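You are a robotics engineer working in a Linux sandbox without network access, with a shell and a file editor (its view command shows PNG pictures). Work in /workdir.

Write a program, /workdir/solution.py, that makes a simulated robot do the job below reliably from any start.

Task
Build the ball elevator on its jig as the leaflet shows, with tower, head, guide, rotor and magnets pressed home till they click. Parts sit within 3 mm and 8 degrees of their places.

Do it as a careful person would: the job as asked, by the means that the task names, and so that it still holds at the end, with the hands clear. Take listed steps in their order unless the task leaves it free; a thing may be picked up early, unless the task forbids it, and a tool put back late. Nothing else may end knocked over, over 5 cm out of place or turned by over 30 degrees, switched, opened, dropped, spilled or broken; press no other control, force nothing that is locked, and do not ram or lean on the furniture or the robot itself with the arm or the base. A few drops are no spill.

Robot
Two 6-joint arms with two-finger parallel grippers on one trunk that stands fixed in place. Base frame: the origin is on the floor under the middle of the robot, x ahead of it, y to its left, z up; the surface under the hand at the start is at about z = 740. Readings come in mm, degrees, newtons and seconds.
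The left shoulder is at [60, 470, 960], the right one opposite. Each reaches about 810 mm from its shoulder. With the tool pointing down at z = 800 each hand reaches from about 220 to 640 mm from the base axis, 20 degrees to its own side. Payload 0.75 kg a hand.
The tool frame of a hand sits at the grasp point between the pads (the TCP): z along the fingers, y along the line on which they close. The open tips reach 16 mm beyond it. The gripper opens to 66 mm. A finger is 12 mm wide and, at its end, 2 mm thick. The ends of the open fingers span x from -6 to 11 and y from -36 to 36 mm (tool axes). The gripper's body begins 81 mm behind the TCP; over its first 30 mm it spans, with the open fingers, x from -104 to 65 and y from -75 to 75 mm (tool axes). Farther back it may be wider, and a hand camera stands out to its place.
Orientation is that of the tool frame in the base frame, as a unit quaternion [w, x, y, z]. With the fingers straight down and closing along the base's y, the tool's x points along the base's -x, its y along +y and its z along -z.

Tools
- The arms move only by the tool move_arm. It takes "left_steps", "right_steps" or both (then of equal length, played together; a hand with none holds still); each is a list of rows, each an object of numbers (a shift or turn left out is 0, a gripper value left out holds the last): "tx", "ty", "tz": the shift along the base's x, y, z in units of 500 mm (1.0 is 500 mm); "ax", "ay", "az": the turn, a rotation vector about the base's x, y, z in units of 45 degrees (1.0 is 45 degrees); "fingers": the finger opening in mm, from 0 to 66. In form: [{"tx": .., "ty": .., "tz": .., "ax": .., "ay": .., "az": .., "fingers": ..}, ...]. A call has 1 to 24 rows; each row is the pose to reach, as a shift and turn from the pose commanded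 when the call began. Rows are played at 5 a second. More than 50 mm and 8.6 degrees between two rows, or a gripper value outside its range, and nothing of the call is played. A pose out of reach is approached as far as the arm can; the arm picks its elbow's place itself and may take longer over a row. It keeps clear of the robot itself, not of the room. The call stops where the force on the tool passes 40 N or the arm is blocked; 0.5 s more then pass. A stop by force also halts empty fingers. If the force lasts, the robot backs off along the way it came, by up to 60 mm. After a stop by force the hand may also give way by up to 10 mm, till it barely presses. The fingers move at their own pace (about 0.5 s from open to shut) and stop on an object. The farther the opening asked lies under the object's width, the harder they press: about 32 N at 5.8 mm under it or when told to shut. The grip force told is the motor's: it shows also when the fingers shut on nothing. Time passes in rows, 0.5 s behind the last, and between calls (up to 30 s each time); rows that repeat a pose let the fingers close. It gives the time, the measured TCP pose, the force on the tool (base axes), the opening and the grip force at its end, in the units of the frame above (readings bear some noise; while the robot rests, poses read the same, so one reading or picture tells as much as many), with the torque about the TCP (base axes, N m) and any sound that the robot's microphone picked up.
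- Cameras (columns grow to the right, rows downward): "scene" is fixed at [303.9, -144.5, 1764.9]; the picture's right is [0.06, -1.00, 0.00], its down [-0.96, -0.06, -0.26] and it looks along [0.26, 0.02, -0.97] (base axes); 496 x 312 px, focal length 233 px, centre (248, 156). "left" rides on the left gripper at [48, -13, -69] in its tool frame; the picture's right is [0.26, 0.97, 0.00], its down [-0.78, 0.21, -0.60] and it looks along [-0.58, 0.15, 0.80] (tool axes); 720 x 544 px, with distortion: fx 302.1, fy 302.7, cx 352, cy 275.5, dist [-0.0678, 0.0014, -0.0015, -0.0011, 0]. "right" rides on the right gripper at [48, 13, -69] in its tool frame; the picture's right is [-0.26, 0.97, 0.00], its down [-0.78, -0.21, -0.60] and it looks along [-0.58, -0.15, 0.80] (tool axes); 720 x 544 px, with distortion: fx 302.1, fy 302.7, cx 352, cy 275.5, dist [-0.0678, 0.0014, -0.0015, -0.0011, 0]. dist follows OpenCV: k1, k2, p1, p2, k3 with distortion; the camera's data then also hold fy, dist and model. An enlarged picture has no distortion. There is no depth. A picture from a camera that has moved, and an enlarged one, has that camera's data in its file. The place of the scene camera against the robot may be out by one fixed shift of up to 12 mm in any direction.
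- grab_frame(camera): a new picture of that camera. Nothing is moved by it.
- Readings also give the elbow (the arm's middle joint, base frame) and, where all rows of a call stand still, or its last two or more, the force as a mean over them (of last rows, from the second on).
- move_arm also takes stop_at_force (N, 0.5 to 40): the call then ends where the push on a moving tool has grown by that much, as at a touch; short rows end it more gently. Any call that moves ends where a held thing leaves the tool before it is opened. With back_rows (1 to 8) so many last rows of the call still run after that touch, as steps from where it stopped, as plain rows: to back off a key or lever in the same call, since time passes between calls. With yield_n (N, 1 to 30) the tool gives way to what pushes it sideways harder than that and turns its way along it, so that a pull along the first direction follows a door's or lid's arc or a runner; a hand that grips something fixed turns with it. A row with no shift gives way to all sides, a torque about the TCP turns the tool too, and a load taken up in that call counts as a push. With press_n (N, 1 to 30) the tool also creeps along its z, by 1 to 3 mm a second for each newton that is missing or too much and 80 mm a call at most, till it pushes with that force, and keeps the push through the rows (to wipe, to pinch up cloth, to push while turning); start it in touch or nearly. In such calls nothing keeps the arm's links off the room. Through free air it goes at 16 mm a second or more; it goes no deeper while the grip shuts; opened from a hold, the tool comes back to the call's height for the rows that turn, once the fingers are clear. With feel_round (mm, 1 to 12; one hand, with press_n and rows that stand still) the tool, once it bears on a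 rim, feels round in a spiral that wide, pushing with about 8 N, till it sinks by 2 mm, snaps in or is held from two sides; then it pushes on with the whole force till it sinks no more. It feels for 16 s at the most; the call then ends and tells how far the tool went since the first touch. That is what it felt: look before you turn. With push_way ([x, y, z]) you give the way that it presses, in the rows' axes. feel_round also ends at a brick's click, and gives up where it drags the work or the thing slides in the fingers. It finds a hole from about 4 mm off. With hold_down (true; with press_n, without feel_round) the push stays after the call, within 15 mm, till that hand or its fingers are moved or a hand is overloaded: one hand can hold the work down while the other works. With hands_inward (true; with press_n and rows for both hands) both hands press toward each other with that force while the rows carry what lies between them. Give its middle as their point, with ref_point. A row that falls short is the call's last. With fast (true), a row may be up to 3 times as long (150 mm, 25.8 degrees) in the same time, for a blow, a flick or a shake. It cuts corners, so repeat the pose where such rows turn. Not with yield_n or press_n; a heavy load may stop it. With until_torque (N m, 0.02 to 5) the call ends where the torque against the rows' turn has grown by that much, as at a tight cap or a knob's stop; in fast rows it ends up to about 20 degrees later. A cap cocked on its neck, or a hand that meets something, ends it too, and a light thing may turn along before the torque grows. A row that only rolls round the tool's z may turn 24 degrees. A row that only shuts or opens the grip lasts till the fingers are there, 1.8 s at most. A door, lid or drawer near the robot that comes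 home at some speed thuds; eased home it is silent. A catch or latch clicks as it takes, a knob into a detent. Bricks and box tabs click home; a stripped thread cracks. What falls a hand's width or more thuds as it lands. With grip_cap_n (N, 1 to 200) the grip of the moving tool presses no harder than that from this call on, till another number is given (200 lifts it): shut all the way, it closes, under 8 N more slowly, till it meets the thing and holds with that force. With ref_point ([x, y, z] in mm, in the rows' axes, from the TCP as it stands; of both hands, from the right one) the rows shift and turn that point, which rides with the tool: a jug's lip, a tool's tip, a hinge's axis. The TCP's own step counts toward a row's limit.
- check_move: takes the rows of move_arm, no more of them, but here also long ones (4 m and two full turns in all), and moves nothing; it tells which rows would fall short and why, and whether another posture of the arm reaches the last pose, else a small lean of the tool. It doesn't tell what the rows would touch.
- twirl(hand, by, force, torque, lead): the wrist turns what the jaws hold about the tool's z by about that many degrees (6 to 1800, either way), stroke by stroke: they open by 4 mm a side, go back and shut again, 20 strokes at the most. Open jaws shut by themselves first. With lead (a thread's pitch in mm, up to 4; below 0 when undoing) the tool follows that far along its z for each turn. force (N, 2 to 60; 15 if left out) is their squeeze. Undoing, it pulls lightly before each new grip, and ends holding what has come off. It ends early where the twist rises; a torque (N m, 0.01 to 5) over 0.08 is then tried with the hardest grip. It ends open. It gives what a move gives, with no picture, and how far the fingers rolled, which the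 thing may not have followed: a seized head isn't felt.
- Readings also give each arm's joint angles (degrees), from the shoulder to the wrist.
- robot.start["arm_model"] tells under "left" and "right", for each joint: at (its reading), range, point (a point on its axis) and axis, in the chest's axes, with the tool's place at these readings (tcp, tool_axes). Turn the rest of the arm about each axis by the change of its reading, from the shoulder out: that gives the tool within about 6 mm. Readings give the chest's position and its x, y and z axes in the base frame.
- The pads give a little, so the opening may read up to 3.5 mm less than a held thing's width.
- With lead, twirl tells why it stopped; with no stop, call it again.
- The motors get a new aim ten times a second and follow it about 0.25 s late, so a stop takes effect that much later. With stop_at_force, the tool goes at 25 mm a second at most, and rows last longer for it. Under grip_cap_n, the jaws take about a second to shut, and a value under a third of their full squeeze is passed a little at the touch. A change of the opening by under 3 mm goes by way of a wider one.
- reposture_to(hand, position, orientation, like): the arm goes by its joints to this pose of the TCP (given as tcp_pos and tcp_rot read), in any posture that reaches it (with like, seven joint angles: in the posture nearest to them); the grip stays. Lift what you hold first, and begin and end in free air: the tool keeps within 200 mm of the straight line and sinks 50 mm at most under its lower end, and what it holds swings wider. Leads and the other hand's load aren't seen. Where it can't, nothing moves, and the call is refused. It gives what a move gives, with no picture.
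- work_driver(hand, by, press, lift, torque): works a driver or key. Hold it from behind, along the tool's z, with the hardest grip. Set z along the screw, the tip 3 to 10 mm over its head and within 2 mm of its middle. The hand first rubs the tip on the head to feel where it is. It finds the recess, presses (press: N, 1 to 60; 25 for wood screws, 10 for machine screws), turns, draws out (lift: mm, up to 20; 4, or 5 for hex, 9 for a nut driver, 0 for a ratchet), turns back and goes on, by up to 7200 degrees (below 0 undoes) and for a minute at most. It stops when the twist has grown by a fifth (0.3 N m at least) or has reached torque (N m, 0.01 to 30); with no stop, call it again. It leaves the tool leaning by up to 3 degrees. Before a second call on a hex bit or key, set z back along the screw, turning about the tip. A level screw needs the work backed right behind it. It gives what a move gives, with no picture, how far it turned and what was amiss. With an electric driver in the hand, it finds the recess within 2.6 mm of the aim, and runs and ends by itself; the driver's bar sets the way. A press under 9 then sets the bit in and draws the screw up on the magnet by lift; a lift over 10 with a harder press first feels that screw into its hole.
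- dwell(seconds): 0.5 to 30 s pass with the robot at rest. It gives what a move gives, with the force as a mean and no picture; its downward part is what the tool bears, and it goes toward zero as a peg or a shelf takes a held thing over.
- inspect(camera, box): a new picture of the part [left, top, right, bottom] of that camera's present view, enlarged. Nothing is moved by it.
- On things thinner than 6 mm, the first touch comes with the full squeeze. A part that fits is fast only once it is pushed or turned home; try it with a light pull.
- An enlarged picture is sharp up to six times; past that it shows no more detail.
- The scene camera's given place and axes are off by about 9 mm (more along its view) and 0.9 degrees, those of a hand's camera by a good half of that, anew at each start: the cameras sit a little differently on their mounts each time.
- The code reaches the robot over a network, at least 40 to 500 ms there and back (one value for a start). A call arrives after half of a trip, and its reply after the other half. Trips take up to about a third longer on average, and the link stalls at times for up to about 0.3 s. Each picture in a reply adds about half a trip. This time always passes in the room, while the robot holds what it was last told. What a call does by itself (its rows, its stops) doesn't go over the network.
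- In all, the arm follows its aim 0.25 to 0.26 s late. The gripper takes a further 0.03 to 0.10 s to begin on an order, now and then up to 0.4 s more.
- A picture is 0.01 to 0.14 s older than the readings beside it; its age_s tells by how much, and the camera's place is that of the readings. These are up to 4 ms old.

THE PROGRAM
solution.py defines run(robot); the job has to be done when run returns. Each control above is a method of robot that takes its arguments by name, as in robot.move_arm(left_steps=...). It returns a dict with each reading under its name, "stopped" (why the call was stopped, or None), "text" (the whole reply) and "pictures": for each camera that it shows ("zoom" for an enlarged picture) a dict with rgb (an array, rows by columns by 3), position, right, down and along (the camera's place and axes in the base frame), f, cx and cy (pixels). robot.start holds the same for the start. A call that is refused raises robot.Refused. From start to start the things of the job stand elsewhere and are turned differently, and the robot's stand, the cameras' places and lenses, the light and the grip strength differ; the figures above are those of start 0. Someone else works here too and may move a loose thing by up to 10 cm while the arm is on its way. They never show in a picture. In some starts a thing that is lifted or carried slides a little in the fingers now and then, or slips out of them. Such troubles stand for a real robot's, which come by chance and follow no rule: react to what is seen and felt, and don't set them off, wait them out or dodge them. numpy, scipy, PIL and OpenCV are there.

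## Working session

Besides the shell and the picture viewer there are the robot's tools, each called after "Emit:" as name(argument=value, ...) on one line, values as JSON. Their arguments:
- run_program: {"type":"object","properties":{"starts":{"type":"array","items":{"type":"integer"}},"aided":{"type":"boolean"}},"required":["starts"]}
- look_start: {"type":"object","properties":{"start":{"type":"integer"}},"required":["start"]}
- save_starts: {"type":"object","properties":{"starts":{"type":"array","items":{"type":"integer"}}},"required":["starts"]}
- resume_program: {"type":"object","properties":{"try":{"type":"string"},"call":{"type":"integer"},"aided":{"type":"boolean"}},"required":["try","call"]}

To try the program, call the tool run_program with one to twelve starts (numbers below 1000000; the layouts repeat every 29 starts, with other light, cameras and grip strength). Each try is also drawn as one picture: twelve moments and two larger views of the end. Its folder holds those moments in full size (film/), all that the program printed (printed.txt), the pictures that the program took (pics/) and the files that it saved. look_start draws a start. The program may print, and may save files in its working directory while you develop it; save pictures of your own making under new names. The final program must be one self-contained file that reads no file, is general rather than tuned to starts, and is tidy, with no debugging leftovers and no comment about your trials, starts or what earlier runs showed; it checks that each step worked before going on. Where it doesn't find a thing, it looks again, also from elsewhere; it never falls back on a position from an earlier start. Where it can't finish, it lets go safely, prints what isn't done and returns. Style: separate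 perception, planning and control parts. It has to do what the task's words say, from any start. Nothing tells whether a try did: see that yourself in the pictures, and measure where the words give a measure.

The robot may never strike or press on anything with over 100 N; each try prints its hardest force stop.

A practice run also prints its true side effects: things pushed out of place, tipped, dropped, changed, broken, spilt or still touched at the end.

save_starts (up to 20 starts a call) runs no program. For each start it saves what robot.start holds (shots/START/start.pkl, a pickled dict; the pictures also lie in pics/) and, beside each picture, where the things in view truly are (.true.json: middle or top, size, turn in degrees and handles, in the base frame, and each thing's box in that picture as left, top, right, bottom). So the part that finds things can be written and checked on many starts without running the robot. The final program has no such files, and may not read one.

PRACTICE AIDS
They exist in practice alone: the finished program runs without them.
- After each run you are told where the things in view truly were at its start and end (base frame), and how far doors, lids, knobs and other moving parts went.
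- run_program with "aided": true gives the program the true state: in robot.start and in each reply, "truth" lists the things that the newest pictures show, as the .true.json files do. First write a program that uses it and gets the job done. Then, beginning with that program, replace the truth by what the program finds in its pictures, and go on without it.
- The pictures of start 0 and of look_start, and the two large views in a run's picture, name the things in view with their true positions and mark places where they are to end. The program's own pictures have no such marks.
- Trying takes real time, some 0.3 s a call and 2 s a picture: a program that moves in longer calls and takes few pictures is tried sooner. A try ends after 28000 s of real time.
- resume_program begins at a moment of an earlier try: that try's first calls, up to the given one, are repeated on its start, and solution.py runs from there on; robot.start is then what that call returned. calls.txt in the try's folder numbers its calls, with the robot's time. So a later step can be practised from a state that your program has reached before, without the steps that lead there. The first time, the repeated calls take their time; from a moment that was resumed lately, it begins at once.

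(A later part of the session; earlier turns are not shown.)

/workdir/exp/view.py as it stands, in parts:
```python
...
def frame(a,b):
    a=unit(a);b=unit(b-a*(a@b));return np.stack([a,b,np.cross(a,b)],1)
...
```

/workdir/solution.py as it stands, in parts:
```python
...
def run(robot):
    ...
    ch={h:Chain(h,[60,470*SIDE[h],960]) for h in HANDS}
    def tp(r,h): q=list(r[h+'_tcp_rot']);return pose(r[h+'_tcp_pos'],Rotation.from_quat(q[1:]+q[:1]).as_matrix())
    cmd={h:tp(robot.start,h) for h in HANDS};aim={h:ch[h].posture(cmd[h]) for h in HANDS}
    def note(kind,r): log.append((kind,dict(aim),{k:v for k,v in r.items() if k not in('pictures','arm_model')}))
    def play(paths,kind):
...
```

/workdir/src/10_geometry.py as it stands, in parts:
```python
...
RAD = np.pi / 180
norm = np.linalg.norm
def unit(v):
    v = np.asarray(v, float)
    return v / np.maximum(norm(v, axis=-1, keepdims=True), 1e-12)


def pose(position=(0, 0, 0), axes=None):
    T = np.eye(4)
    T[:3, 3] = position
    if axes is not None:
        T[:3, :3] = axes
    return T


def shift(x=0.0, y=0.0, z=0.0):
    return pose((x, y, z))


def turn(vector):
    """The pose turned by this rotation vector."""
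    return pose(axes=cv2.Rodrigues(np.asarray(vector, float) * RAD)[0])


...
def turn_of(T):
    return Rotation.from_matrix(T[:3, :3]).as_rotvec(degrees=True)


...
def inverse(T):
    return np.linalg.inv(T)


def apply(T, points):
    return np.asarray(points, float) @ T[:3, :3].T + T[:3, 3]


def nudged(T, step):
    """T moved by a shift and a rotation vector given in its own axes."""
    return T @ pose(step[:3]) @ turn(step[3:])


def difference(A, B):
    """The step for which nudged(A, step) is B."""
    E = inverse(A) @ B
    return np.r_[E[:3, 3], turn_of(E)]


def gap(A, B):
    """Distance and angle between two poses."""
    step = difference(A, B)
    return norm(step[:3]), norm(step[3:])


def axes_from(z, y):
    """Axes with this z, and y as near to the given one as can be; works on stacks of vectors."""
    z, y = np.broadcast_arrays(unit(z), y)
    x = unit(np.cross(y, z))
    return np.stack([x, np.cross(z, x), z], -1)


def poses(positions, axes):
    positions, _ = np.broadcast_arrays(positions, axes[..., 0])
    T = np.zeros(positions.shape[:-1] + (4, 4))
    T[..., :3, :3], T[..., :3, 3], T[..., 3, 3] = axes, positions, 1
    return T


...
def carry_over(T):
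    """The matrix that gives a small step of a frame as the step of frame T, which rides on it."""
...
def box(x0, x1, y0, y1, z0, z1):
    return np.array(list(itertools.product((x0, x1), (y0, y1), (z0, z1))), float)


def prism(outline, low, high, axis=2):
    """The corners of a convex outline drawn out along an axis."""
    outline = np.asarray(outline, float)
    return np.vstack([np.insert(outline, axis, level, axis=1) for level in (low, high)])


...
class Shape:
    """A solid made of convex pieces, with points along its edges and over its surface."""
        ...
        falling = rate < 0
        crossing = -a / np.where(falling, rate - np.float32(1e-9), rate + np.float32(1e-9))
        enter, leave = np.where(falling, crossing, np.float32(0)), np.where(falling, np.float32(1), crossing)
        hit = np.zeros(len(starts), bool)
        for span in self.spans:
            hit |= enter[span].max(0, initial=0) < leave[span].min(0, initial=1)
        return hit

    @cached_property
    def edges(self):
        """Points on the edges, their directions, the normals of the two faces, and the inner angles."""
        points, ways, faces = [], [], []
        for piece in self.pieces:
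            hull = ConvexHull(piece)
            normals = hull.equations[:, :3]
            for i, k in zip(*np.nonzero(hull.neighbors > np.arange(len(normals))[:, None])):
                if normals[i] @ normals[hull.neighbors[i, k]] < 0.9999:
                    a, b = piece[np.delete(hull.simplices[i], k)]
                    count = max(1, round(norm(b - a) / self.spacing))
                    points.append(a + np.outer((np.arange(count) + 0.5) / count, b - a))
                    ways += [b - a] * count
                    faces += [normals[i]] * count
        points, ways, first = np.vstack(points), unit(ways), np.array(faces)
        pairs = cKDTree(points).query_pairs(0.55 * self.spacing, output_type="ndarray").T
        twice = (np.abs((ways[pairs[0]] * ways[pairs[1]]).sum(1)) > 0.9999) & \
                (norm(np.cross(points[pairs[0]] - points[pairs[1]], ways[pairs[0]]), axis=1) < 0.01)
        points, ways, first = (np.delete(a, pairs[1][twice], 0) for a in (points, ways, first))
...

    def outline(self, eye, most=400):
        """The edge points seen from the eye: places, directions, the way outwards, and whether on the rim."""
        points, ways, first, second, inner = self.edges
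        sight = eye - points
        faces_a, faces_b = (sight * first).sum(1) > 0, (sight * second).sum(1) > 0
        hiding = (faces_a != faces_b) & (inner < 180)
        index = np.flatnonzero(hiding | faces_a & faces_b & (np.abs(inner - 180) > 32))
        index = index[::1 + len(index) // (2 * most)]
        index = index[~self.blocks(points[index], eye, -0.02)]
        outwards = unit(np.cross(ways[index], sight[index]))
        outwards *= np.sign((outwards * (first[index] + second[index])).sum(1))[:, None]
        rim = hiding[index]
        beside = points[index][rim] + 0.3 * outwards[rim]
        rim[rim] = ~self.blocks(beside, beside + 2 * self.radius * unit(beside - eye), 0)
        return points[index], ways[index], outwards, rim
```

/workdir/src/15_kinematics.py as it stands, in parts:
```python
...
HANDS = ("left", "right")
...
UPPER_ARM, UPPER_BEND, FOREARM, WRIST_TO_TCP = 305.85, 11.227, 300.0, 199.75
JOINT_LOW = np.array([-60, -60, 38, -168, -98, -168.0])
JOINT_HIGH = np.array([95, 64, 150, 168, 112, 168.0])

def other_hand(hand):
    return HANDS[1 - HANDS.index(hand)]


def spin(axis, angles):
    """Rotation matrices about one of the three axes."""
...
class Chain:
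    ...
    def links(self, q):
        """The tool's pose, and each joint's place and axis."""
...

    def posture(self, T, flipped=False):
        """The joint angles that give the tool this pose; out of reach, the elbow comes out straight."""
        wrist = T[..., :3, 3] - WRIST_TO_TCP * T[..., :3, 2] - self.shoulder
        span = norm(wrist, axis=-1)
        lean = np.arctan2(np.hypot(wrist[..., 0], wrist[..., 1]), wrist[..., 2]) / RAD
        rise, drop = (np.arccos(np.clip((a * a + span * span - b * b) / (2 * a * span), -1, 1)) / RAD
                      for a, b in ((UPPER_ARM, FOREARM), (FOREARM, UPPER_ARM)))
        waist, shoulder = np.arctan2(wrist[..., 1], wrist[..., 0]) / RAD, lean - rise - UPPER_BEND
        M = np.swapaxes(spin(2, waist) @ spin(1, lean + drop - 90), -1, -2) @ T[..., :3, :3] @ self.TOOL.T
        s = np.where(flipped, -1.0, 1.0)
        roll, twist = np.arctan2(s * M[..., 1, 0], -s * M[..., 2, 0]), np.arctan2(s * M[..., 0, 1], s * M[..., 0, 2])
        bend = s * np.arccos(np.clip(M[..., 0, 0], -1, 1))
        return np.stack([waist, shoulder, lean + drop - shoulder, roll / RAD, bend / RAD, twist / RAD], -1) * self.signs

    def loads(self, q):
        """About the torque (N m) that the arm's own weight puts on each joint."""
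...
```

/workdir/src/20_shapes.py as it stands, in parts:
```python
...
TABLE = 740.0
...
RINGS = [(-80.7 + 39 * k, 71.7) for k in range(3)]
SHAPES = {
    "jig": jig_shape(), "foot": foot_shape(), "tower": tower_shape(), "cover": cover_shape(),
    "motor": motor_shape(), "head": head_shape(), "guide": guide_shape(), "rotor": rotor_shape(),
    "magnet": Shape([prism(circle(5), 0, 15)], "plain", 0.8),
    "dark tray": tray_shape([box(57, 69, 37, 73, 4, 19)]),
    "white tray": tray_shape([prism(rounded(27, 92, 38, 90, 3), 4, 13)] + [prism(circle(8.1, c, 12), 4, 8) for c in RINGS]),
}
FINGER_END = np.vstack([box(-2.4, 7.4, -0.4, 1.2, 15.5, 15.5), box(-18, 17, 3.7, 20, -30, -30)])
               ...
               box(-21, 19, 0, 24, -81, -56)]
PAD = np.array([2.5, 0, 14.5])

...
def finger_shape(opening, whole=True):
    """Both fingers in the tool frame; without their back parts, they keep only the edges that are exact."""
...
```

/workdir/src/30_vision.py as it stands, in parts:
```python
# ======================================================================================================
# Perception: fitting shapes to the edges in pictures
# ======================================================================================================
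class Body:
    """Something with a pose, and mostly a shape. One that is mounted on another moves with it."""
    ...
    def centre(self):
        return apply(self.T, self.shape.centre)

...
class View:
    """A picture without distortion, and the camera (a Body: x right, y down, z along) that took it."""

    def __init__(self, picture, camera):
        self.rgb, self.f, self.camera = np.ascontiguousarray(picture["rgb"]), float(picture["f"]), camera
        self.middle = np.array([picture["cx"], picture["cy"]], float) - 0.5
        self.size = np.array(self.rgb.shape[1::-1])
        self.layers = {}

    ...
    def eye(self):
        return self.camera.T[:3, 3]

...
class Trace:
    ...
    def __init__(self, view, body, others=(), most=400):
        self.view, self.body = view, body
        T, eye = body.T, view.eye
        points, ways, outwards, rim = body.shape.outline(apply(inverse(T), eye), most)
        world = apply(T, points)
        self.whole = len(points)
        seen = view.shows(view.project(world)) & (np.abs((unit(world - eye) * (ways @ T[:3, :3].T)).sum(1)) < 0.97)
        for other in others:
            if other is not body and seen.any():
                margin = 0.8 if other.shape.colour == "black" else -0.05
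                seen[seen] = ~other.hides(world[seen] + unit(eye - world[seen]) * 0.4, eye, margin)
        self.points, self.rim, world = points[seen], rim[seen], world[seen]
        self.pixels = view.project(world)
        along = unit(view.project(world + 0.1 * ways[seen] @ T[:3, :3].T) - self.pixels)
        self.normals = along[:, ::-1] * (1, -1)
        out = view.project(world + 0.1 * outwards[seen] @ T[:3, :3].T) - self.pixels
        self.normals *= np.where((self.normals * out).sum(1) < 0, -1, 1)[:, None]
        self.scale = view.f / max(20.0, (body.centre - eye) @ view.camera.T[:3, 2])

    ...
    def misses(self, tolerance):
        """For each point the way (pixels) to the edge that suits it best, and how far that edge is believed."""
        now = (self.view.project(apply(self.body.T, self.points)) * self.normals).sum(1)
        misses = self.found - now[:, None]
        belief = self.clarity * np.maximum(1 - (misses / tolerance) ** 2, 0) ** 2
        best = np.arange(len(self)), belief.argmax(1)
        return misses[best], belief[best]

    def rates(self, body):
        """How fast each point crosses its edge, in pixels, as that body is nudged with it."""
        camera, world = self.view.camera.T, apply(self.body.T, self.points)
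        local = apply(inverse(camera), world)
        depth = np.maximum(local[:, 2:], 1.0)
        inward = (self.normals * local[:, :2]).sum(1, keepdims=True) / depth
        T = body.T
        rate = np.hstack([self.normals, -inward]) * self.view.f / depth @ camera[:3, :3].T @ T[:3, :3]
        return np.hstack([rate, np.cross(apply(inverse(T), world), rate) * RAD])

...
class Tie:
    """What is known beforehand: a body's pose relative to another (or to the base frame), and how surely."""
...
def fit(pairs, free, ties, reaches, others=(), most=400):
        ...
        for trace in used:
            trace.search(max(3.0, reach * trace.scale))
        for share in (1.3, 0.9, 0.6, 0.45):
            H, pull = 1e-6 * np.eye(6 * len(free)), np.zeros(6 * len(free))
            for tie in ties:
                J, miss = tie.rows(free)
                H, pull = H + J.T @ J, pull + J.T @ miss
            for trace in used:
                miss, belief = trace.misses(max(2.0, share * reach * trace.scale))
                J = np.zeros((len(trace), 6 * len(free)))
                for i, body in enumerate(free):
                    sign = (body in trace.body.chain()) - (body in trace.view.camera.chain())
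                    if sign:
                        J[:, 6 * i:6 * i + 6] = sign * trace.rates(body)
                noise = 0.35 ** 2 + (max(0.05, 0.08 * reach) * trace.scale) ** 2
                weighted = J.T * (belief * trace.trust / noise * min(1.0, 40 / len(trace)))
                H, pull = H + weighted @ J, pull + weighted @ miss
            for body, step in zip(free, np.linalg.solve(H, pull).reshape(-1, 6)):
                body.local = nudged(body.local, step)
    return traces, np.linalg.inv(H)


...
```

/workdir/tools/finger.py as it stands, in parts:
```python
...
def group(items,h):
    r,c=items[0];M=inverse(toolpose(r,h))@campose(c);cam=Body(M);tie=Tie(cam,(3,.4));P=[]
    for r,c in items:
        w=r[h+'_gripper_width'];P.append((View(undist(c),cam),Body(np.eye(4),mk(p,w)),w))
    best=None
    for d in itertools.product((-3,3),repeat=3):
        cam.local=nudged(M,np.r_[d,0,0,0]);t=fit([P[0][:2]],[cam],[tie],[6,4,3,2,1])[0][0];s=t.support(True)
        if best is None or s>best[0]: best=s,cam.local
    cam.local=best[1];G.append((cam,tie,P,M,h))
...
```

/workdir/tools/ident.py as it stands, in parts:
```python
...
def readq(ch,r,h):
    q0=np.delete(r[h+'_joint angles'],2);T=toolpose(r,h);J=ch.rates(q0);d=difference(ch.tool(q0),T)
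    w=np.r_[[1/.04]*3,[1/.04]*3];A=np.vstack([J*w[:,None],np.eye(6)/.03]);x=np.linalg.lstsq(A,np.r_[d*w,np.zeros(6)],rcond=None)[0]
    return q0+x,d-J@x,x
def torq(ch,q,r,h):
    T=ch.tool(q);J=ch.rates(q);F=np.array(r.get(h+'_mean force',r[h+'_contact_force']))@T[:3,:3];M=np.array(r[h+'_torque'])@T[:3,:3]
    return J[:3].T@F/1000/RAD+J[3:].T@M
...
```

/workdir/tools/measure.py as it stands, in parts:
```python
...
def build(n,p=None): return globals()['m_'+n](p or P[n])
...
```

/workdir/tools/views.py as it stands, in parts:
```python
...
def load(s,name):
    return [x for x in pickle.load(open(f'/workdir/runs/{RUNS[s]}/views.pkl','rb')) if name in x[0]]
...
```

View /workdir/tmp/a.png

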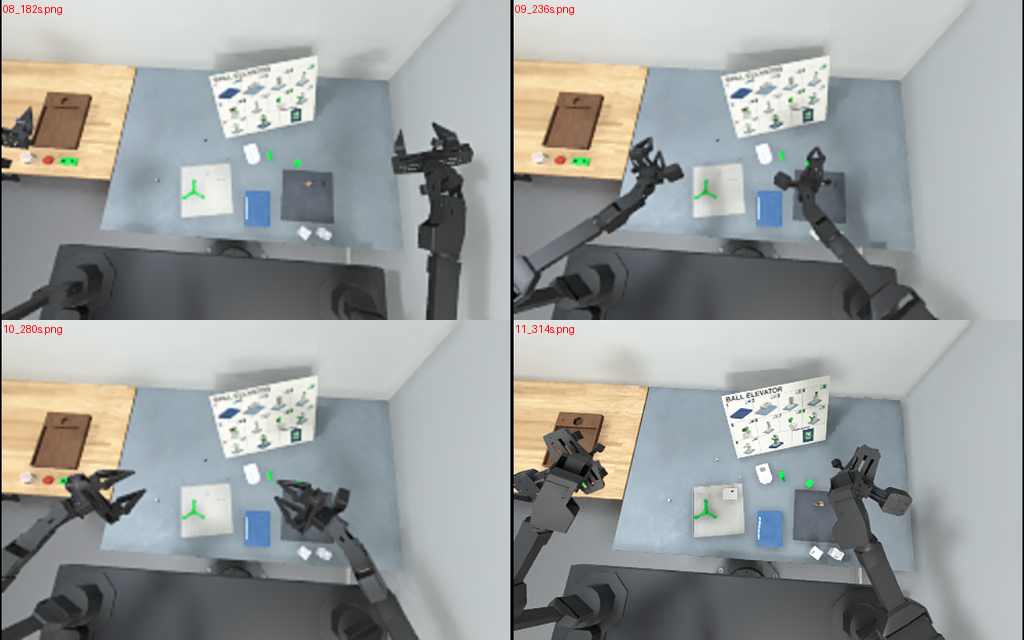

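```bash
cd /workdir && cat > src/35_map.py <<'E'

# ======================================================================================================
# Perception: how the arms truly stand, and where the things are
# ======================================================================================================

class Limb(Chain):
    """An arm with what is known of its errors: joint offsets, give under its own weight, and its camera's seat."""

    SPREAD = np.r_[[3.0] * 6, 0.001, 0.05, 0.08, 0.2, 0.2, 0.001, 4, 4, 7, 0.4, 0.4, 0.4]

    def __init__(self, hand, shoulder):
        super().__init__(hand, shoulder)
        self.hand, self.told_mount, self.errors = hand, np.eye(4), np.zeros(18)

    @property
    def mount(self):
        return nudged(self.told_mount, self.errors[12:])

    def true(self, reading):
        return reading + self.errors[:6] + self.errors[6:12] * self.loads(reading)

    def reading(self, q):
        return q - self.errors[:6] - self.errors[6:12] * self.loads(q - self.errors[:6])

    def camera(self, reading):
        return self.tool(self.true(reading)) @ self.mount

    def camera_rates(self, reading):
        """The camera's step, in its own axes, for one unit of each error."""
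        joints = carry_over(self.mount) @ self.rates(self.true(reading))
        return np.hstack([joints, joints * self.loads(reading), np.eye(6)])

    def room(self, q):
        """How far (degrees) each posture stays from the nearest joint limit."""
        reading = q - self.errors[:6]
        return np.minimum(reading - JOINT_LOW, JOINT_HIGH - reading).min(-1)


class Thing(Body):
    """A part of the kit, or something that stands near it."""

    def __init__(self, kind, T, on=None):
        super().__init__(T, SHAPES[kind], on)
        self.kind = kind


def level_tie(body, across, height, tilt, yaw):
    """A tie to the body's present pose whose spreads are given in level axes about its centre."""
    return Tie(body, (across, across, height, tilt, tilt, yaw), axes=pose(body.shape.centre, body.T[:3, :3].T))


class Map:
    """Estimates the arms' errors and the things' poses together, from sightings by the hand cameras."""

    CAMERA_NOISE = np.diag(np.repeat([0.3, 0.1], 3) ** 2)

    def __init__(self, limbs):
        self.limbs, self.things, self.sightings = list(limbs), [], []
        self.covariance = np.diag(np.tile(Limb.SPREAD, 2) ** 2)
        self.expected = {limb: limb.errors.copy() for limb in self.limbs}

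    def span(self, item):
        if item in self.limbs:
            return np.arange(18) + 18 * self.limbs.index(item)
        return np.arange(6) + 36 + 6 * self.things.index(item)

    def seat_camera(self, limb, mount, covariance):
        limb.errors[12:] = self.expected[limb][12:] = difference(limb.told_mount, mount)
        span = self.span(limb)[12:]
        self.covariance[np.ix_(span, span)] = covariance + np.diag(np.repeat([0.15, 0.05], 3) ** 2)

    def add(self, thing, flat=True):
        """Takes in a thing; one that lies flat keeps the height and tilt that it comes with."""
        self.things.append(thing)
        self.expected[thing], self.covariance = thing.T, np.pad(self.covariance, (0, 6))
        self.loosen(thing, *((100, 0.2, 0.15, 30) if flat else (100, 6, 20, 30)))

    def loosen(self, thing, *spreads):
        """Allows for the thing having moved by about these spreads (as for level_tie)."""
        weights, span = level_tie(thing, *spreads).weights, self.span(thing)
        self.covariance[np.ix_(span, span)] += inverse(weights.T @ weights)

    def drop(self, thing):
        if thing in self.things:
            span = self.span(thing)
            self.covariance = np.delete(np.delete(self.covariance, span, 0), span, 1)
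            self.things.remove(thing)
            self.sightings = [s for s in self.sightings if s[2] is not thing]

    def note(self, view, thing, T, traces):
        """Notes that the view showed the thing at pose T, by these traces."""
        relative, at = inverse(view.camera.T) @ T, Body(T)
        information = 1e-4 * np.eye(6)
        for trace in traces:
            if len(trace) >= 8:
                J = trace.rates(at)
                information += J.T * trace.weights(0.6, 0.5)[1] @ J
        carried = carry_over(relative)
        depth = np.r_[0.004 * (thing.shape.centre - inverse(relative)[:3, 3]), 0, 0, 0]
        noise = carried @ self.CAMERA_NOISE @ carried.T + np.outer(depth, depth)
        noise += np.diag(np.repeat([0.1, 10 / thing.shape.radius], 3) ** 2)
        self.sightings.append((view.limb, view.reading, thing, relative, inverse(inverse(information) + noise)))

    def solve(self, keep_open=False):
        """Brings everything into line with the sightings; unless they are kept open, they are then folded in."""
        prior = inverse(self.covariance)
        for leniency in (1e4, 300, 40, 40):
            H = prior.copy()
            pull = prior @ np.concatenate([self.expected[limb] - limb.errors for limb in self.limbs]
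                                          + [difference(thing.T, self.expected[thing]) for thing in self.things])
            for limb, reading, thing, relative, information in self.sightings:
                miss = difference(thing.T, limb.camera(reading) @ relative)
                J = np.hstack([-carry_over(relative) @ limb.camera_rates(reading), np.eye(6)])
                weighted = J.T @ information / (1 + miss @ information @ miss / leniency)
                span = np.r_[self.span(limb), self.span(thing)]
                H[np.ix_(span, span)] += weighted @ J
                pull[span] += weighted @ miss
            step = np.linalg.solve(H, pull)
            for limb in self.limbs:
                limb.errors = limb.errors + step[self.span(limb)]
            for thing in self.things:
                thing.local = nudged(thing.local, step[self.span(thing)])
        if not keep_open:
            self.covariance, self.sightings = inverse(H), []
            self.expected = {limb: limb.errors for limb in self.limbs} | {thing: thing.T for thing in self.things}

E
python3 - <<'E'
s=open('/workdir/src/30_vision.py').read()
s=s.replace('''    def rates(self, body):
        """How fast''','''    def weights(self, reach, share):
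        """The misses and their weights in a fit that searched so far (mm) and admits that share of it."""
        miss, belief = self.misses(max(2.0, share * reach * self.scale))
        noise = 0.35 ** 2 + (max(0.05, 0.08 * reach) * self.scale) ** 2
        return miss, belief * self.trust / noise * min(1.0, 40 / len(self))

    def rates(self, body):
        """How fast''')
s=s.replace('''                miss, belief = trace.misses(max(2.0, share * reach * trace.scale))
''','''                miss, weights = trace.weights(reach, share)
''').replace('''                noise = 0.35 ** 2 + (max(0.05, 0.08 * reach) * trace.scale) ** 2
                weighted = J.T * (belief * trace.trust / noise * min(1.0, 40 / len(trace)))
''','''                weighted = J.T * weights
''')
s=s.replace('''    def __init__(self, picture, camera):
        self.rgb, self.f, self.camera = np.ascontiguousarray(picture["rgb"]), float(picture["f"]), camera
''','''    def __init__(self, picture, camera, limb=None, reading=None, screens=()):
        """The limb carried the camera and read these joint angles; the screens are the robot's parts in the way."""
        self.rgb, self.f, self.camera = np.ascontiguousarray(picture["rgb"]), float(picture["f"]), camera
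        self.limb, self.reading, self.screens = limb, reading, list(screens)
''').replace("        for other in others:\n            if other is not body","        for other in view.screens + list(others):\n            if other is not body")
open('/workdir/src/30_vision.py','w').write(s)
s=open('/workdir/src/15_kinematics.py').read()
s=s.replace("[-60, -60, 38, -168, -98, -168.0]","[-40, -60, 36, -168, 12, -168.0]").replace("[95, 64, 150, 168, 112, 168.0]","[95, 66, 150, 168, 116, 168.0]")
s=s.replace("def posture(self, T, flipped=False):","def posture(self, T):").replace('''        s = np.where(flipped, -1.0, 1.0)
        roll, twist = np.arctan2(s * M[..., 1, 0], -s * M[..., 2, 0]), np.arctan2(s * M[..., 0, 1], s * M[..., 0, 2])
        bend = s * np.arccos''','''        roll, twist = np.arctan2(M[..., 1, 0], -M[..., 2, 0]), np.arctan2(M[..., 0, 1], M[..., 0, 2])
        bend = np.arccos''')
open('/workdir/src/15_kinematics.py','w').write(s)
s=open('/workdir/src/20_shapes.py').read()
s=s.replace('''    "dark tray": tray''','''    "leaflet": Shape([prism([(-96, 0), (96, 0), (0, 265)], -210, 210, 1)], "plain", 6.0),
    "dark tray": tray''')
s=s.replace('''PAD = np.array''','''HAND_BODY = Shape([box(-20, 16, -74, 74, -103, -78), box(-28, 26, -28, 28, -230, -100), box(-110, -28, -22, 22, -138, -96),
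                   box(16, 70, -26, 26, -100, -68)], "black")
PAD = np.array''')
open('/workdir/src/20_shapes.py','w').write(s)
E
cat > src/50_space.py <<'E'

# ======================================================================================================
# Planning: free space, paths and places to look from
# ======================================================================================================

def blocks(*sizes, turns=(0,)):
    """Boxes (x0, x1, y0, y1, z0, z1), each repeated at these turns about z, as their poses and half sizes."""
    sizes = np.reshape(sizes, (-1, 3, 2))
    return [(turn(Z * angle) @ pose(size.mean(1)), np.ptp(size, axis=1) / 2) for size in sizes for angle in turns]


TRAY_BULK = blocks((-110, 110, -110, 110, -20, 4)) + blocks((107, 110, -110, 110, 0, 10), turns=(0, 90, 180, 270))
BULK = {
    "jig": blocks((-75, 75, -55, 55, 0, 9)) + blocks((45, 75, -55, 55, 0, 14), (-75, 75, 29.5, 55, 0, 14), turns=(0, 180)),
    "foot": blocks((-34, 45, -29, 29, 0, 14), (-45, -34, -20, 20, 0, 14)),
    "tower": blocks((-14.5, 14.5, -21, 21, 0, 62.3), (-10, 10, -14, 14, -9.3, 0)),
    "cover": blocks((0, 2.7, -13, 13, 0, 34), (0, 9.4, -13, 13, 23.4, 34)),
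    "motor": blocks((0, 13.5, -8, 8, -8, 8), (13.5, 33.4, -10, 10, -8, 8), (-10.3, 0, -2, 2, -2, 2)),
    "head": blocks((-11.5, 11.5, -21, 21, -8, 20), (-14, 12.5, -17, 17, 20, 38), (-21.5, 15, -16, 24, 38, 56.8)),
    "guide": blocks((-20, 10, -7.5, 5.9, 0, 13.2), (-27, -16, -14, 0, 0, 13.2), (-31, -22, -28, -12, 0, 13.2),
                    (-8, 8, -4, 4, -8, 0)),
    "rotor": blocks((0, 42, -5, 5, 0, 9.6), (40.5, 55.5, -7.5, 7.5, 0, 9.6), (0, 8, -5, 5, 0, 22.7), turns=(0, 120, 240)),
    "magnet": blocks((-5, 5, -5, 5, 0, 15)),
    "dark tray": TRAY_BULK + blocks((56, 71, 36, 75, 0, 19)),
    "white tray": TRAY_BULK + blocks((26, 92, 38, 90, 0, 13), *((x - 8, x + 8, y - 8, y + 8, 0, 8) for x, y in RINGS)),
    "leaflet": [(shift(48 * side, 0, 132) @ turn(Y * -20 * side) @ shift(-15 * side), np.array([15, 210, 141]))
                for side in (-1, 1)],
}
PLATFORM = (pose((0, 0, 700)), np.array([178, 640, 136]))
FAR = 40.0


def finger_points():
    """Points all over one finger's end."""
    tip, root = FINGER_END[[0, 7]], FINGER_END[[8, 15]]
    points = []
    for share in (0, 0.06, 0.13, 0.22, 0.33, 0.46, 0.62, 0.8, 1):
        low, high = tip + share * (root - tip)
        xs, ys = (np.linspace(low[k], high[k], int((high[k] - low[k]) / (4.5 + 6 * share)) + 2) for k in (0, 1))
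        points += [(x, y, low[2], 0) for x in xs for y in ys if x in xs[[0, -1]] or y in ys[[0, -1]]]
    return np.array(points)


FINGER_BALLS = np.vstack([finger_points(), [(x, 15, -45, 14) for x in (-12, 2, 15)], [(x, 12, -68, 14) for x in (-10, 8)]])
BODY_BALLS = np.array([(-2, y, -91, 21) for y in (-59, -36, -12, 12, 36, 59)] + [(0, 0, z, 36) for z in (-130, -165, -200)]
                      + [(x, y, z, 22) for x, z in ((-93, -114), (-72, -122)) for y in (-8, 8)] + [(-48, 0, -122, 20)])


def hand_balls(limb, opening, load=None):
    """The gripper as balls (x, y, z, radius) in the tool frame, with a load given as its shape and pose in the hand."""
    finger = FINGER_BALLS + (0, opening / 2, 0, 0)
    camera = [np.r_[apply(limb.mount, (0, 0, -14)), 15], np.r_[apply(limb.mount, (0, 22, -6)), 13]]
    balls = [finger, finger * (1, -1, 1, 1), BODY_BALLS, camera]
    if load is not None:
        balls.append(np.pad(apply(load[1], load[0].skin), ((0, 0), (0, 1))))
    return np.vstack(balls)


def placed(balls, tools):
    """The balls for each of a stack of tool poses."""
    centres = balls[:, :3] @ np.swapaxes(tools[:, :3, :3], 1, 2) + tools[:, None, :3, 3]
    return np.concatenate([centres, np.broadcast_to(balls[:, 3:], centres.shape[:2] + (1,))], -1).astype(np.float32)


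def link_balls(places):
    """Upper arm and forearm as balls, for a stack of joint places."""
    share = np.linspace(0, 1, 7)[:, None]
    centres = np.concatenate([places[:, k, None] * (1 - share) + places[:, k + 1, None] * share for k in (1, 2)], 1)
    return np.concatenate([centres, np.broadcast_to(np.repeat([55, 38], 7)[:, None], centres.shape[:2] + (1,))], -1)


def box_distance(points, T, half):
    beyond = np.abs((points - T[:3, 3]) @ T[:3, :3]) - half
    return norm(np.maximum(beyond, 0), axis=-1) + np.minimum(beyond.max(-1), 0)


class Space:
    """What an arm has to keep clear of: the table, the robot's platform, these things, and the other arm's balls."""

    def __init__(self, things, balls=None):
        self.groups = []
        for boxes in [[PLATFORM]] + [[(thing.T @ T, half) for T, half in BULK[thing.kind]] for thing in things]:
            middles, spans = np.array([T[:3, 3] for T, _ in boxes]), np.array([np.abs(T[:3, :3]) @ h for T, h in boxes])
            self.groups.append(((middles - spans).min(0), (middles + spans).max(0), boxes))
        self.balls = None if balls is None else np.vstack([balls[balls[:, 3] > 0], balls[balls[:, 3] == 0][::2] + (0, 0, 0, 3)])

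    def gaps(self, balls, enough=FAR):
        """The clearance of each ball; more than enough isn't told."""
        flat = balls.reshape(-1, 4)
        (x, y, z), reach = np.ascontiguousarray(flat[:, :3].T), flat[:, 3] + enough
        gaps = np.minimum(z - flat[:, 3] - TABLE, enough)
        for low, high, boxes in self.groups:
            near = np.flatnonzero((z - reach < high[2]) & (x + reach > low[0]) & (x - reach < high[0])
                                  & (y + reach > low[1]) & (y - reach < high[1]))
            if len(near):
                distance = np.min([box_distance(flat[near, :3], T, half) for T, half in boxes], 0)
                gaps[near] = np.minimum(gaps[near], distance - flat[near, 3])
        if self.balls is not None:
            for radius in np.unique(self.balls[:, 3]):
                centres = self.balls[self.balls[:, 3] == radius, :3]
                near = np.flatnonzero((y + reach + radius > centres[:, 1].min()) & (y - reach - radius < centres[:, 1].max())
                                      & (z + reach + radius > centres[:, 2].min()))
                distance = cKDTree(centres).query(flat[near, :3])[0] - radius
                gaps[near] = np.minimum(gaps[near], distance - flat[near, 3])
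        return gaps.reshape(balls.shape[:-1])

    def clearance(self, limb, postures, balls, enough=FAR):
        """The least clearance of the arm in each posture; its bulky parts are asked to keep a little more."""
        tools, places, _ = limb.links(np.atleast_2d(postures))
        hand = placed(balls, tools)
        both = np.concatenate([hand, np.float32(link_balls(places)[:, 4:])], 1)
        extra = 0.3 * both[0, :, 3]
        both[..., 3] += extra
        housing = hand[:, balls[:, 0] < -60]
        forearm = unit(places[:, 2] - places[:, 3])[:, None]
        away = housing[..., :3] - places[:, None, 3]
        own = norm(away - forearm * np.maximum((away * forearm).sum(-1, keepdims=True), 0), axis=-1) - housing[..., 3]
        return np.where(own.min(1) < 42, -1.0, self.gaps(both, enough).min(1))


def arm_balls(limb, q, balls):
    """A whole arm as balls in the base frame."""
    tools, places, _ = limb.links(q[None])
    return np.vstack([placed(balls, tools)[0], link_balls(places)[0]])


def joined(stations, step):
    """Postures along straight joint moves through the stations, so close that the hand moves about step mm."""
    path = [stations[0][None]]
    for a, b in zip(stations, stations[1:]):
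        count = int(np.abs(b - a) @ (9, 9, 7, 3, 3.5, 1.8) / 1.5 / step) + 1
        path.append(a + (b - a) * np.arange(1, count + 1)[:, None] / count)
    return np.vstack(path)


def straight(limb, start, end, step=2.0):
    """Postures that take the tool along a straight line from one pose to another."""
    change = difference(start, end)
    shares = np.linspace(0, 1, int(max(norm(change[:3]), 2 * norm(change[3:])) / step) + 2)
    return limb.posture(np.array([nudged(start, change * share) for share in shares]))


def find_path(limb, start, goal, balls, space, margin=22.0):
    """Stations of a free way between two postures, or None. It tries the direct way, then ever higher ones."""
    ends = np.minimum(space.clearance(limb, [start, goal], balls, margin), margin) - 1.5
    tips = limb.tool(np.array([start, goal]))[:, :3, 3]

    def free(stations):
        path = joined(stations, 10)
        away = norm(limb.tool(path)[:, None, :3, 3] - tips, axis=-1)
        needed = np.minimum((ends + 0.2 * away).min(1), margin - 1)
        return (space.clearance(limb, path, balls, margin) >= needed).all()

    def raised(q, by):
        return np.clip(q + np.multiply(by, (0, -1, 0.3, 0, 0, 0)), JOINT_LOW - 6, JOINT_HIGH + 6)

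    ways = [[]] + [[raised(start, a), raised(goal, b)] for a, b in
                   sorted(itertools.product((0, 6, 14, 25, 40), repeat=2), key=sum)[1:]]
    chance = np.random.default_rng(0)
    for _ in range(60):
        between = start + (goal - start) * chance.uniform(0, 1, 6)
        between[[1, 2, 4]] = chance.uniform((-35, 80, 30), (10, 120, 85))
        ways.append([raised(start, chance.uniform(0, 25)), between, raised(goal, chance.uniform(0, 25))])
    return next(([start] + way + [goal] for way in ways if free([start] + way + [goal])), None)


def lookouts(limb, target, directions, distances, rolls=range(0, 360, 30)):
    """Postures in which the camera sees the target clear of the fingers, and the direction to the camera in each."""
    directions = np.reshape(directions, (-1, 1, 1, 3))
    sights = poses(target + directions * np.reshape(distances, (-1, 1, 1)), axes_from(-directions, (0.6, 0.8, 0.01)))
    aside = turn(X * -22) @ inverse(limb.mount)
    postures = limb.posture(sights @ poses(np.zeros(3), spin(2, np.array(rolls, float))) @ aside)
    good = limb.room(postures) > 3
    return postures[good], np.broadcast_to(directions, good.shape + (3,))[good]


def effort(a, b):
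    """About how many seconds a move between postures takes."""
    return norm((a - b) * (1.5, 1.5, 1.2, 0.8, 1, 0.8), axis=-1) / 40


def first_clear(limb, postures, costs, balls, space, margin):
    """The index of the cheapest posture that keeps the margin, or None."""
    order = np.argsort(costs)
    for batch in np.array_split(order, len(order) // 60 + 1):
        if len(batch):
            clear = space.clearance(limb, postures[batch], balls, margin + 1) >= margin
            if clear.any():
                return batch[clear.argmax()]
    return None

E
python3 - <<'E'
s=open('/workdir/src/10_geometry.py').read()
s=s.replace('''    def outline(self, eye, most=400):''','''    @cached_property
    def skin(self):
        """A few dozen points spread over the solid's edges."""
        points = np.vstack([self.corners, self.edges[0]])
        chosen, distance = [], norm(points - self.centre, axis=1)
        for _ in range(48):
            chosen.append(points[distance.argmax()])
            distance = np.minimum(distance, norm(points - chosen[-1], axis=1))
        return np.array(chosen)

    def outline(self, eye, most=400):''')
open('/workdir/src/10_geometry.py','w').write(s)
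E
cat > src/60_control.py <<'E'

# ======================================================================================================
# Control: moving the soft arms, and taking pictures
# ======================================================================================================

class Setback(Exception):
    """A step didn't go as planned."""


SAG = np.array([0, 0.13, 0.14, 0.56, 0.25, 0])          # degrees that a joint sinks per N m of the arm's weight
STICK = np.array([0.14, 0.8, 0.28, 0.12, 0.1, 0.12])    # degrees that a joint trails its aim through friction
STIFFNESS = np.array([2.0, 4.3, 4.5, 1.3, 1.5, 0.3])    # N m per degree
WIDE_OPEN = 66.0


def camera_pose(picture):
    u, _, v = np.linalg.svd(np.stack([picture["right"], picture["down"], picture["along"]], 1))
    return pose(picture["position"], u @ v)


class Arm:
    """What one arm reads, what it was last told, and what it holds."""

    def __init__(self, hand, start):
        self.hand = hand
        self.limb = Limb(hand, np.round(np.add(start["chest position"], start["arm_model"][hand]["point"][1])))
        self.read(start)
        self.aim = self.reading - 0.8 * SAG * self.limb.loads(self.reading)
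        self.lens = {key: value for key, value in start["pictures"][hand].items() if key != "rgb"}
        self.picture_size = np.array(start["pictures"][hand]["rgb"].shape[1::-1])
        self.limb.told_mount = inverse(self.limb.tool(self.reading)) @ camera_pose(self.lens)
        self.held, self.in_hand = None, None

    def read(self, reply):
        """Takes the readings; the joint angles are sharpened with the tool's pose, which is told more finely."""
        angles = np.delete(reply[self.hand + "_joint angles"], 2)
        told = pose(reply[self.hand + "_tcp_pos"], Rotation.from_quat(np.roll(reply[self.hand + "_tcp_rot"], -1)).as_matrix())
        J = self.limb.rates(angles)
        self.reading = angles + np.linalg.solve(J.T @ J + 2 * np.eye(6), J.T @ difference(self.limb.tool(angles), told))
        self.opening = reply[self.hand + "_gripper_width"]
        self.force = np.array(reply.get(self.hand + "_mean force", reply[self.hand + "_contact_force"]))

    @property
    def q(self):
        return self.limb.true(self.reading)

    @property
    def tool(self):
        return self.limb.tool(self.q)

    def balls(self):
        return hand_balls(self.limb, self.opening, None if self.held is None else (self.held.shape, self.in_hand))

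    def resting_aim(self, postures):
        """The aims under which the joints stay in these postures without straining against their friction."""
        readings = self.limb.reading(postures)
        return readings - SAG * self.limb.loads(readings)

    def aims_along(self, path, speed):
        """Aims, one for each row, that take the arm along a dense path and leave it at rest there."""
        tools = self.limb.tool(path)
        turns = Rotation.from_matrix(tools[1:, :3, :3] @ np.swapaxes(tools[:-1, :3, :3], 1, 2)).magnitude() / RAD
        shifts, steps = norm(np.diff(tools[:, :3, 3], axis=0), axis=1), np.diff(path, axis=0)
        progress = np.r_[0, np.cumsum(np.max([shifts / speed * 5, turns / 6.5, np.abs(steps).max(1) / 11], 0) + 1e-9)]
        count = int(progress[-1]) + 2
        paces = np.cumsum(np.r_[0.5, np.ones(count - 2), 0.5])
        rows = np.array([np.interp(paces / paces[-1] * progress[-1], progress, joint) for joint in path.T]).T
        lead, leads = np.zeros(6), []
        for step in np.diff(np.vstack([path[0], rows]), axis=0):
            lead = np.clip(lead + step / 0.06, -1, 1)
            leads.append(lead * STICK)
        aims = self.resting_aim(rows)
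        return np.vstack([aims + leads, aims[-1] + leads[-1], aims[-1]])

    def push(self, force, point):
        """What to add to the aim so that the arm pushes with this force (base axes) at this point."""
        _, places, axes = self.limb.links(self.q)
        return np.cross(axes, point - places) @ force / 1000 / STIFFNESS


class Rig:
    """Both arms and their cameras."""

    def __init__(self, robot):
        self.robot, self.arms = robot, {hand: Arm(hand, robot.start) for hand in HANDS}
        self.clicks = 0

    def other(self, arm):
        return self.arms[other_hand(arm.hand)]

    def take(self, reply):
        for arm in self.arms.values():
            arm.read(reply)
        self.clicks += "click" in reply["text"]
        return reply

    def play(self, aims, fingers=None, **options):
        """Plays rows of joint aims ({arm: rows}); steps that are too long for a row are split."""
        count = max(len(rows) for rows in aims.values())
        aims = {arm: np.vstack([arm.aim, rows] + [rows[-1]] * (count - len(rows))) for arm, rows in aims.items()}
        parts = np.ones(count, int)
        for arm, rows in aims.items():
            tools = arm.limb.tool(rows)
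            sizes = np.array([gap(a, b) for a, b in zip(tools, tools[1:])])
            parts = np.maximum(parts, np.ceil((sizes / (47, 8.2)).max(1)).astype(int))
        times = np.concatenate([k + np.arange(1, n + 1) / n for k, n in enumerate(parts)])
        for chunk in np.array_split(times, (len(times) + 23) // 24):
            steps = {}
            for arm, rows in aims.items():
                rows = np.array([np.interp(chunk, np.arange(count + 1), joint) for joint in rows.T]).T
                steps[arm.hand + "_steps"] = self.steps(arm, rows, fingers)
                arm.aim = rows[-1]
            reply = self.take(self.robot.move_arm(**steps, **options))
            if reply["stopped"]:
                for arm in aims:
                    arm.aim = arm.reading - 0.8 * SAG * arm.limb.loads(arm.reading)
                raise Setback(reply["stopped"])

    @staticmethod
    def steps(arm, rows, fingers):
        origin, steps = arm.limb.tool(arm.aim), []
        for T in arm.limb.tool(rows):
            numbers = np.r_[(T[:3, 3] - origin[:3, 3]) / 500, turn_of(T @ inverse(origin)) / 45].round(7).tolist()
            steps.append(dict(zip(("tx", "ty", "tz", "ax", "ay", "az"), numbers)))
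            if fingers is not None:
                steps[-1]["fingers"] = float(fingers)
        return steps

    def follow(self, paths, speed=190.0, fingers=None, free=True):
        """Moves along dense paths ({arm: postures}). In free air, what is missed corrects the belief about the aim."""
        self.play({arm: arm.aims_along(path, speed) for arm, path in paths.items()}, fingers)
        if free:
            for arm, path in paths.items():
                arm.aim = arm.aim + 0.35 * np.clip(arm.q - path[-1], -3, 3)

    def settle(self, arm, tool, tolerance, point=PAD, tries=5):
        """Corrects the pose till this point of the tool is within the tolerance (mm) of where it should be."""
        goal = arm.limb.posture(tool)
        for _ in range(tries):
            if norm(apply(arm.tool, point) - apply(tool, point)) < tolerance and gap(arm.tool, tool)[1] < 0.3 + tolerance / 2:
                break
            self.follow({arm: joined([arm.q, goal], 5)})

    def grip(self, arm, opening, **options):
        self.play({arm: [arm.aim] * 2}, float(np.clip(opening, 0, WIDE_OPEN)), **options)

    def look(self, arm, target=None, radius=None):
        """A picture from the arm's camera: all that it sees, or enlarged round a ball."""
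        lens, size = arm.lens, arm.picture_size
        middle, half = size / 2, size / 2
        if target is not None:
            local = apply(inverse(arm.limb.camera(arm.reading)), target)
            flat = local[:2] / max(local[2], 1.0)
            shrink = 1 + lens["dist"][0] * min(flat @ flat, 3)
            zoom = np.clip(size[1] / 2 / (lens["f"] * radius * norm(local) / max(local[2], 1.0) ** 2), 1, 6)
            half = size / 2 / zoom
            middle = np.clip((lens["cx"], lens["cy"]) + lens["f"] * shrink * flat, half, size - half)
        box_ = np.rint(np.r_[middle - half, middle + half]).astype(int).tolist()
        picture = self.robot.inspect(camera=arm.hand, box=box_)["pictures"]["zoom"]
        arm.reading = arm.limb.posture(camera_pose(picture) @ inverse(arm.limb.told_mount))
        camera, other = Body(arm.limb.camera(arm.reading)), self.other(arm)
        screens = [Body(inverse(arm.limb.mount), finger_shape(round(arm.opening)), camera),
                   Body(other.tool, finger_shape(round(other.opening))), Body(other.tool, HAND_BODY)]
        return View(picture, camera, arm.limb, arm.reading, screens)

E
cat > tools/build.sh <<'E'
#!/bin/bash
# usage: build.sh [extra files appended]
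cd /workdir; cat src/*.py "$@" > solution.py; python3 -m py_compile solution.py && wc -l solution.py; rm -rf __pycache__
E
chmod +x tools/build.sh
python3 - <<'E'
import pickle,json,glob
for s in range(19):
    r=pickle.load(open(f'/workdir/shots/{s}/start.pkl','rb'));c=r['pictures']['left']
    if s<4: print(r['chest position'],r['arm_model']['right']['point'][1],{k:v for k,v in c.items() if k in('f','fy','cx','cy','dist','along','position')},c['rgb'].shape)
print(open('/workdir/runs/007_start0/pics/006_zoom.json').read()[:600])
E
```

```text
[0.1, -0.1, 960.0] [60.0, -470.0, 0.0] {'position': array([ 237.4,   44.1, 1118.7]), 'along': array([ 0.5716,  0.1614, -0.8044]), 'f': 302.1, 'cx': 352.0, 'cy': 275.5, 'fy': 302.7, 'dist': array([-0.0678,  0.0014, -0.0015, -0.0011,  0.    ])} (544, 720, 3)
[0.1, -0.0, 960.0] [60.0, -470.0, 0.0] {'position': array([ 216.2,  106.1, 1139.3]), 'along': array([ 0.5715,  0.1606, -0.8047]), 'f': 302.1, 'cx': 352.0, 'cy': 275.5, 'fy': 302.7, 'dist': array([-0.0678,  0.0014, -0.0015, -0.0011,  0.    ])} (544, 720, 3)
[0.1, -0.0, 960.1] [60.0, -470.0, 0.0] {'position': array([ 294.7,   74.1, 1065.3]), 'along': array([ 0.5683,  0.1603, -0.807 ]), 'f': 302.1, 'cx': 352.0, 'cy': 275.5, 'fy': 302.7, 'dist': array([-0.0678,  0.0014, -0.0015, -0.0011,  0.    ])} (544, 720, 3)
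[-0.1, -0.1, 959.9] [60.0, -470.0, 0.0] {'position': array([ 357.2,  199.2, 1047.5]), 'along': array([ 0.5706,  0.1589, -0.8057]), 'f': 302.1, 'cx': 352.0, 'cy': 275.5, 'fy': 302.7, 'dist': array([-0.0678,  0.0014, -0.0015, -0.0011,  0.    ])} (544, 720, 3)
{"position": [339.0, -304.3, 956.2], "right": [-0.8654, 0.4449, 0.2304], "down": [0.1557, -0.1982, 0.9677], "along": [0.4762, 0.8734, 0.1022], "f": 521.1, "cx": 154.8, "cy": 344.2, "age_s": 0.045}
```

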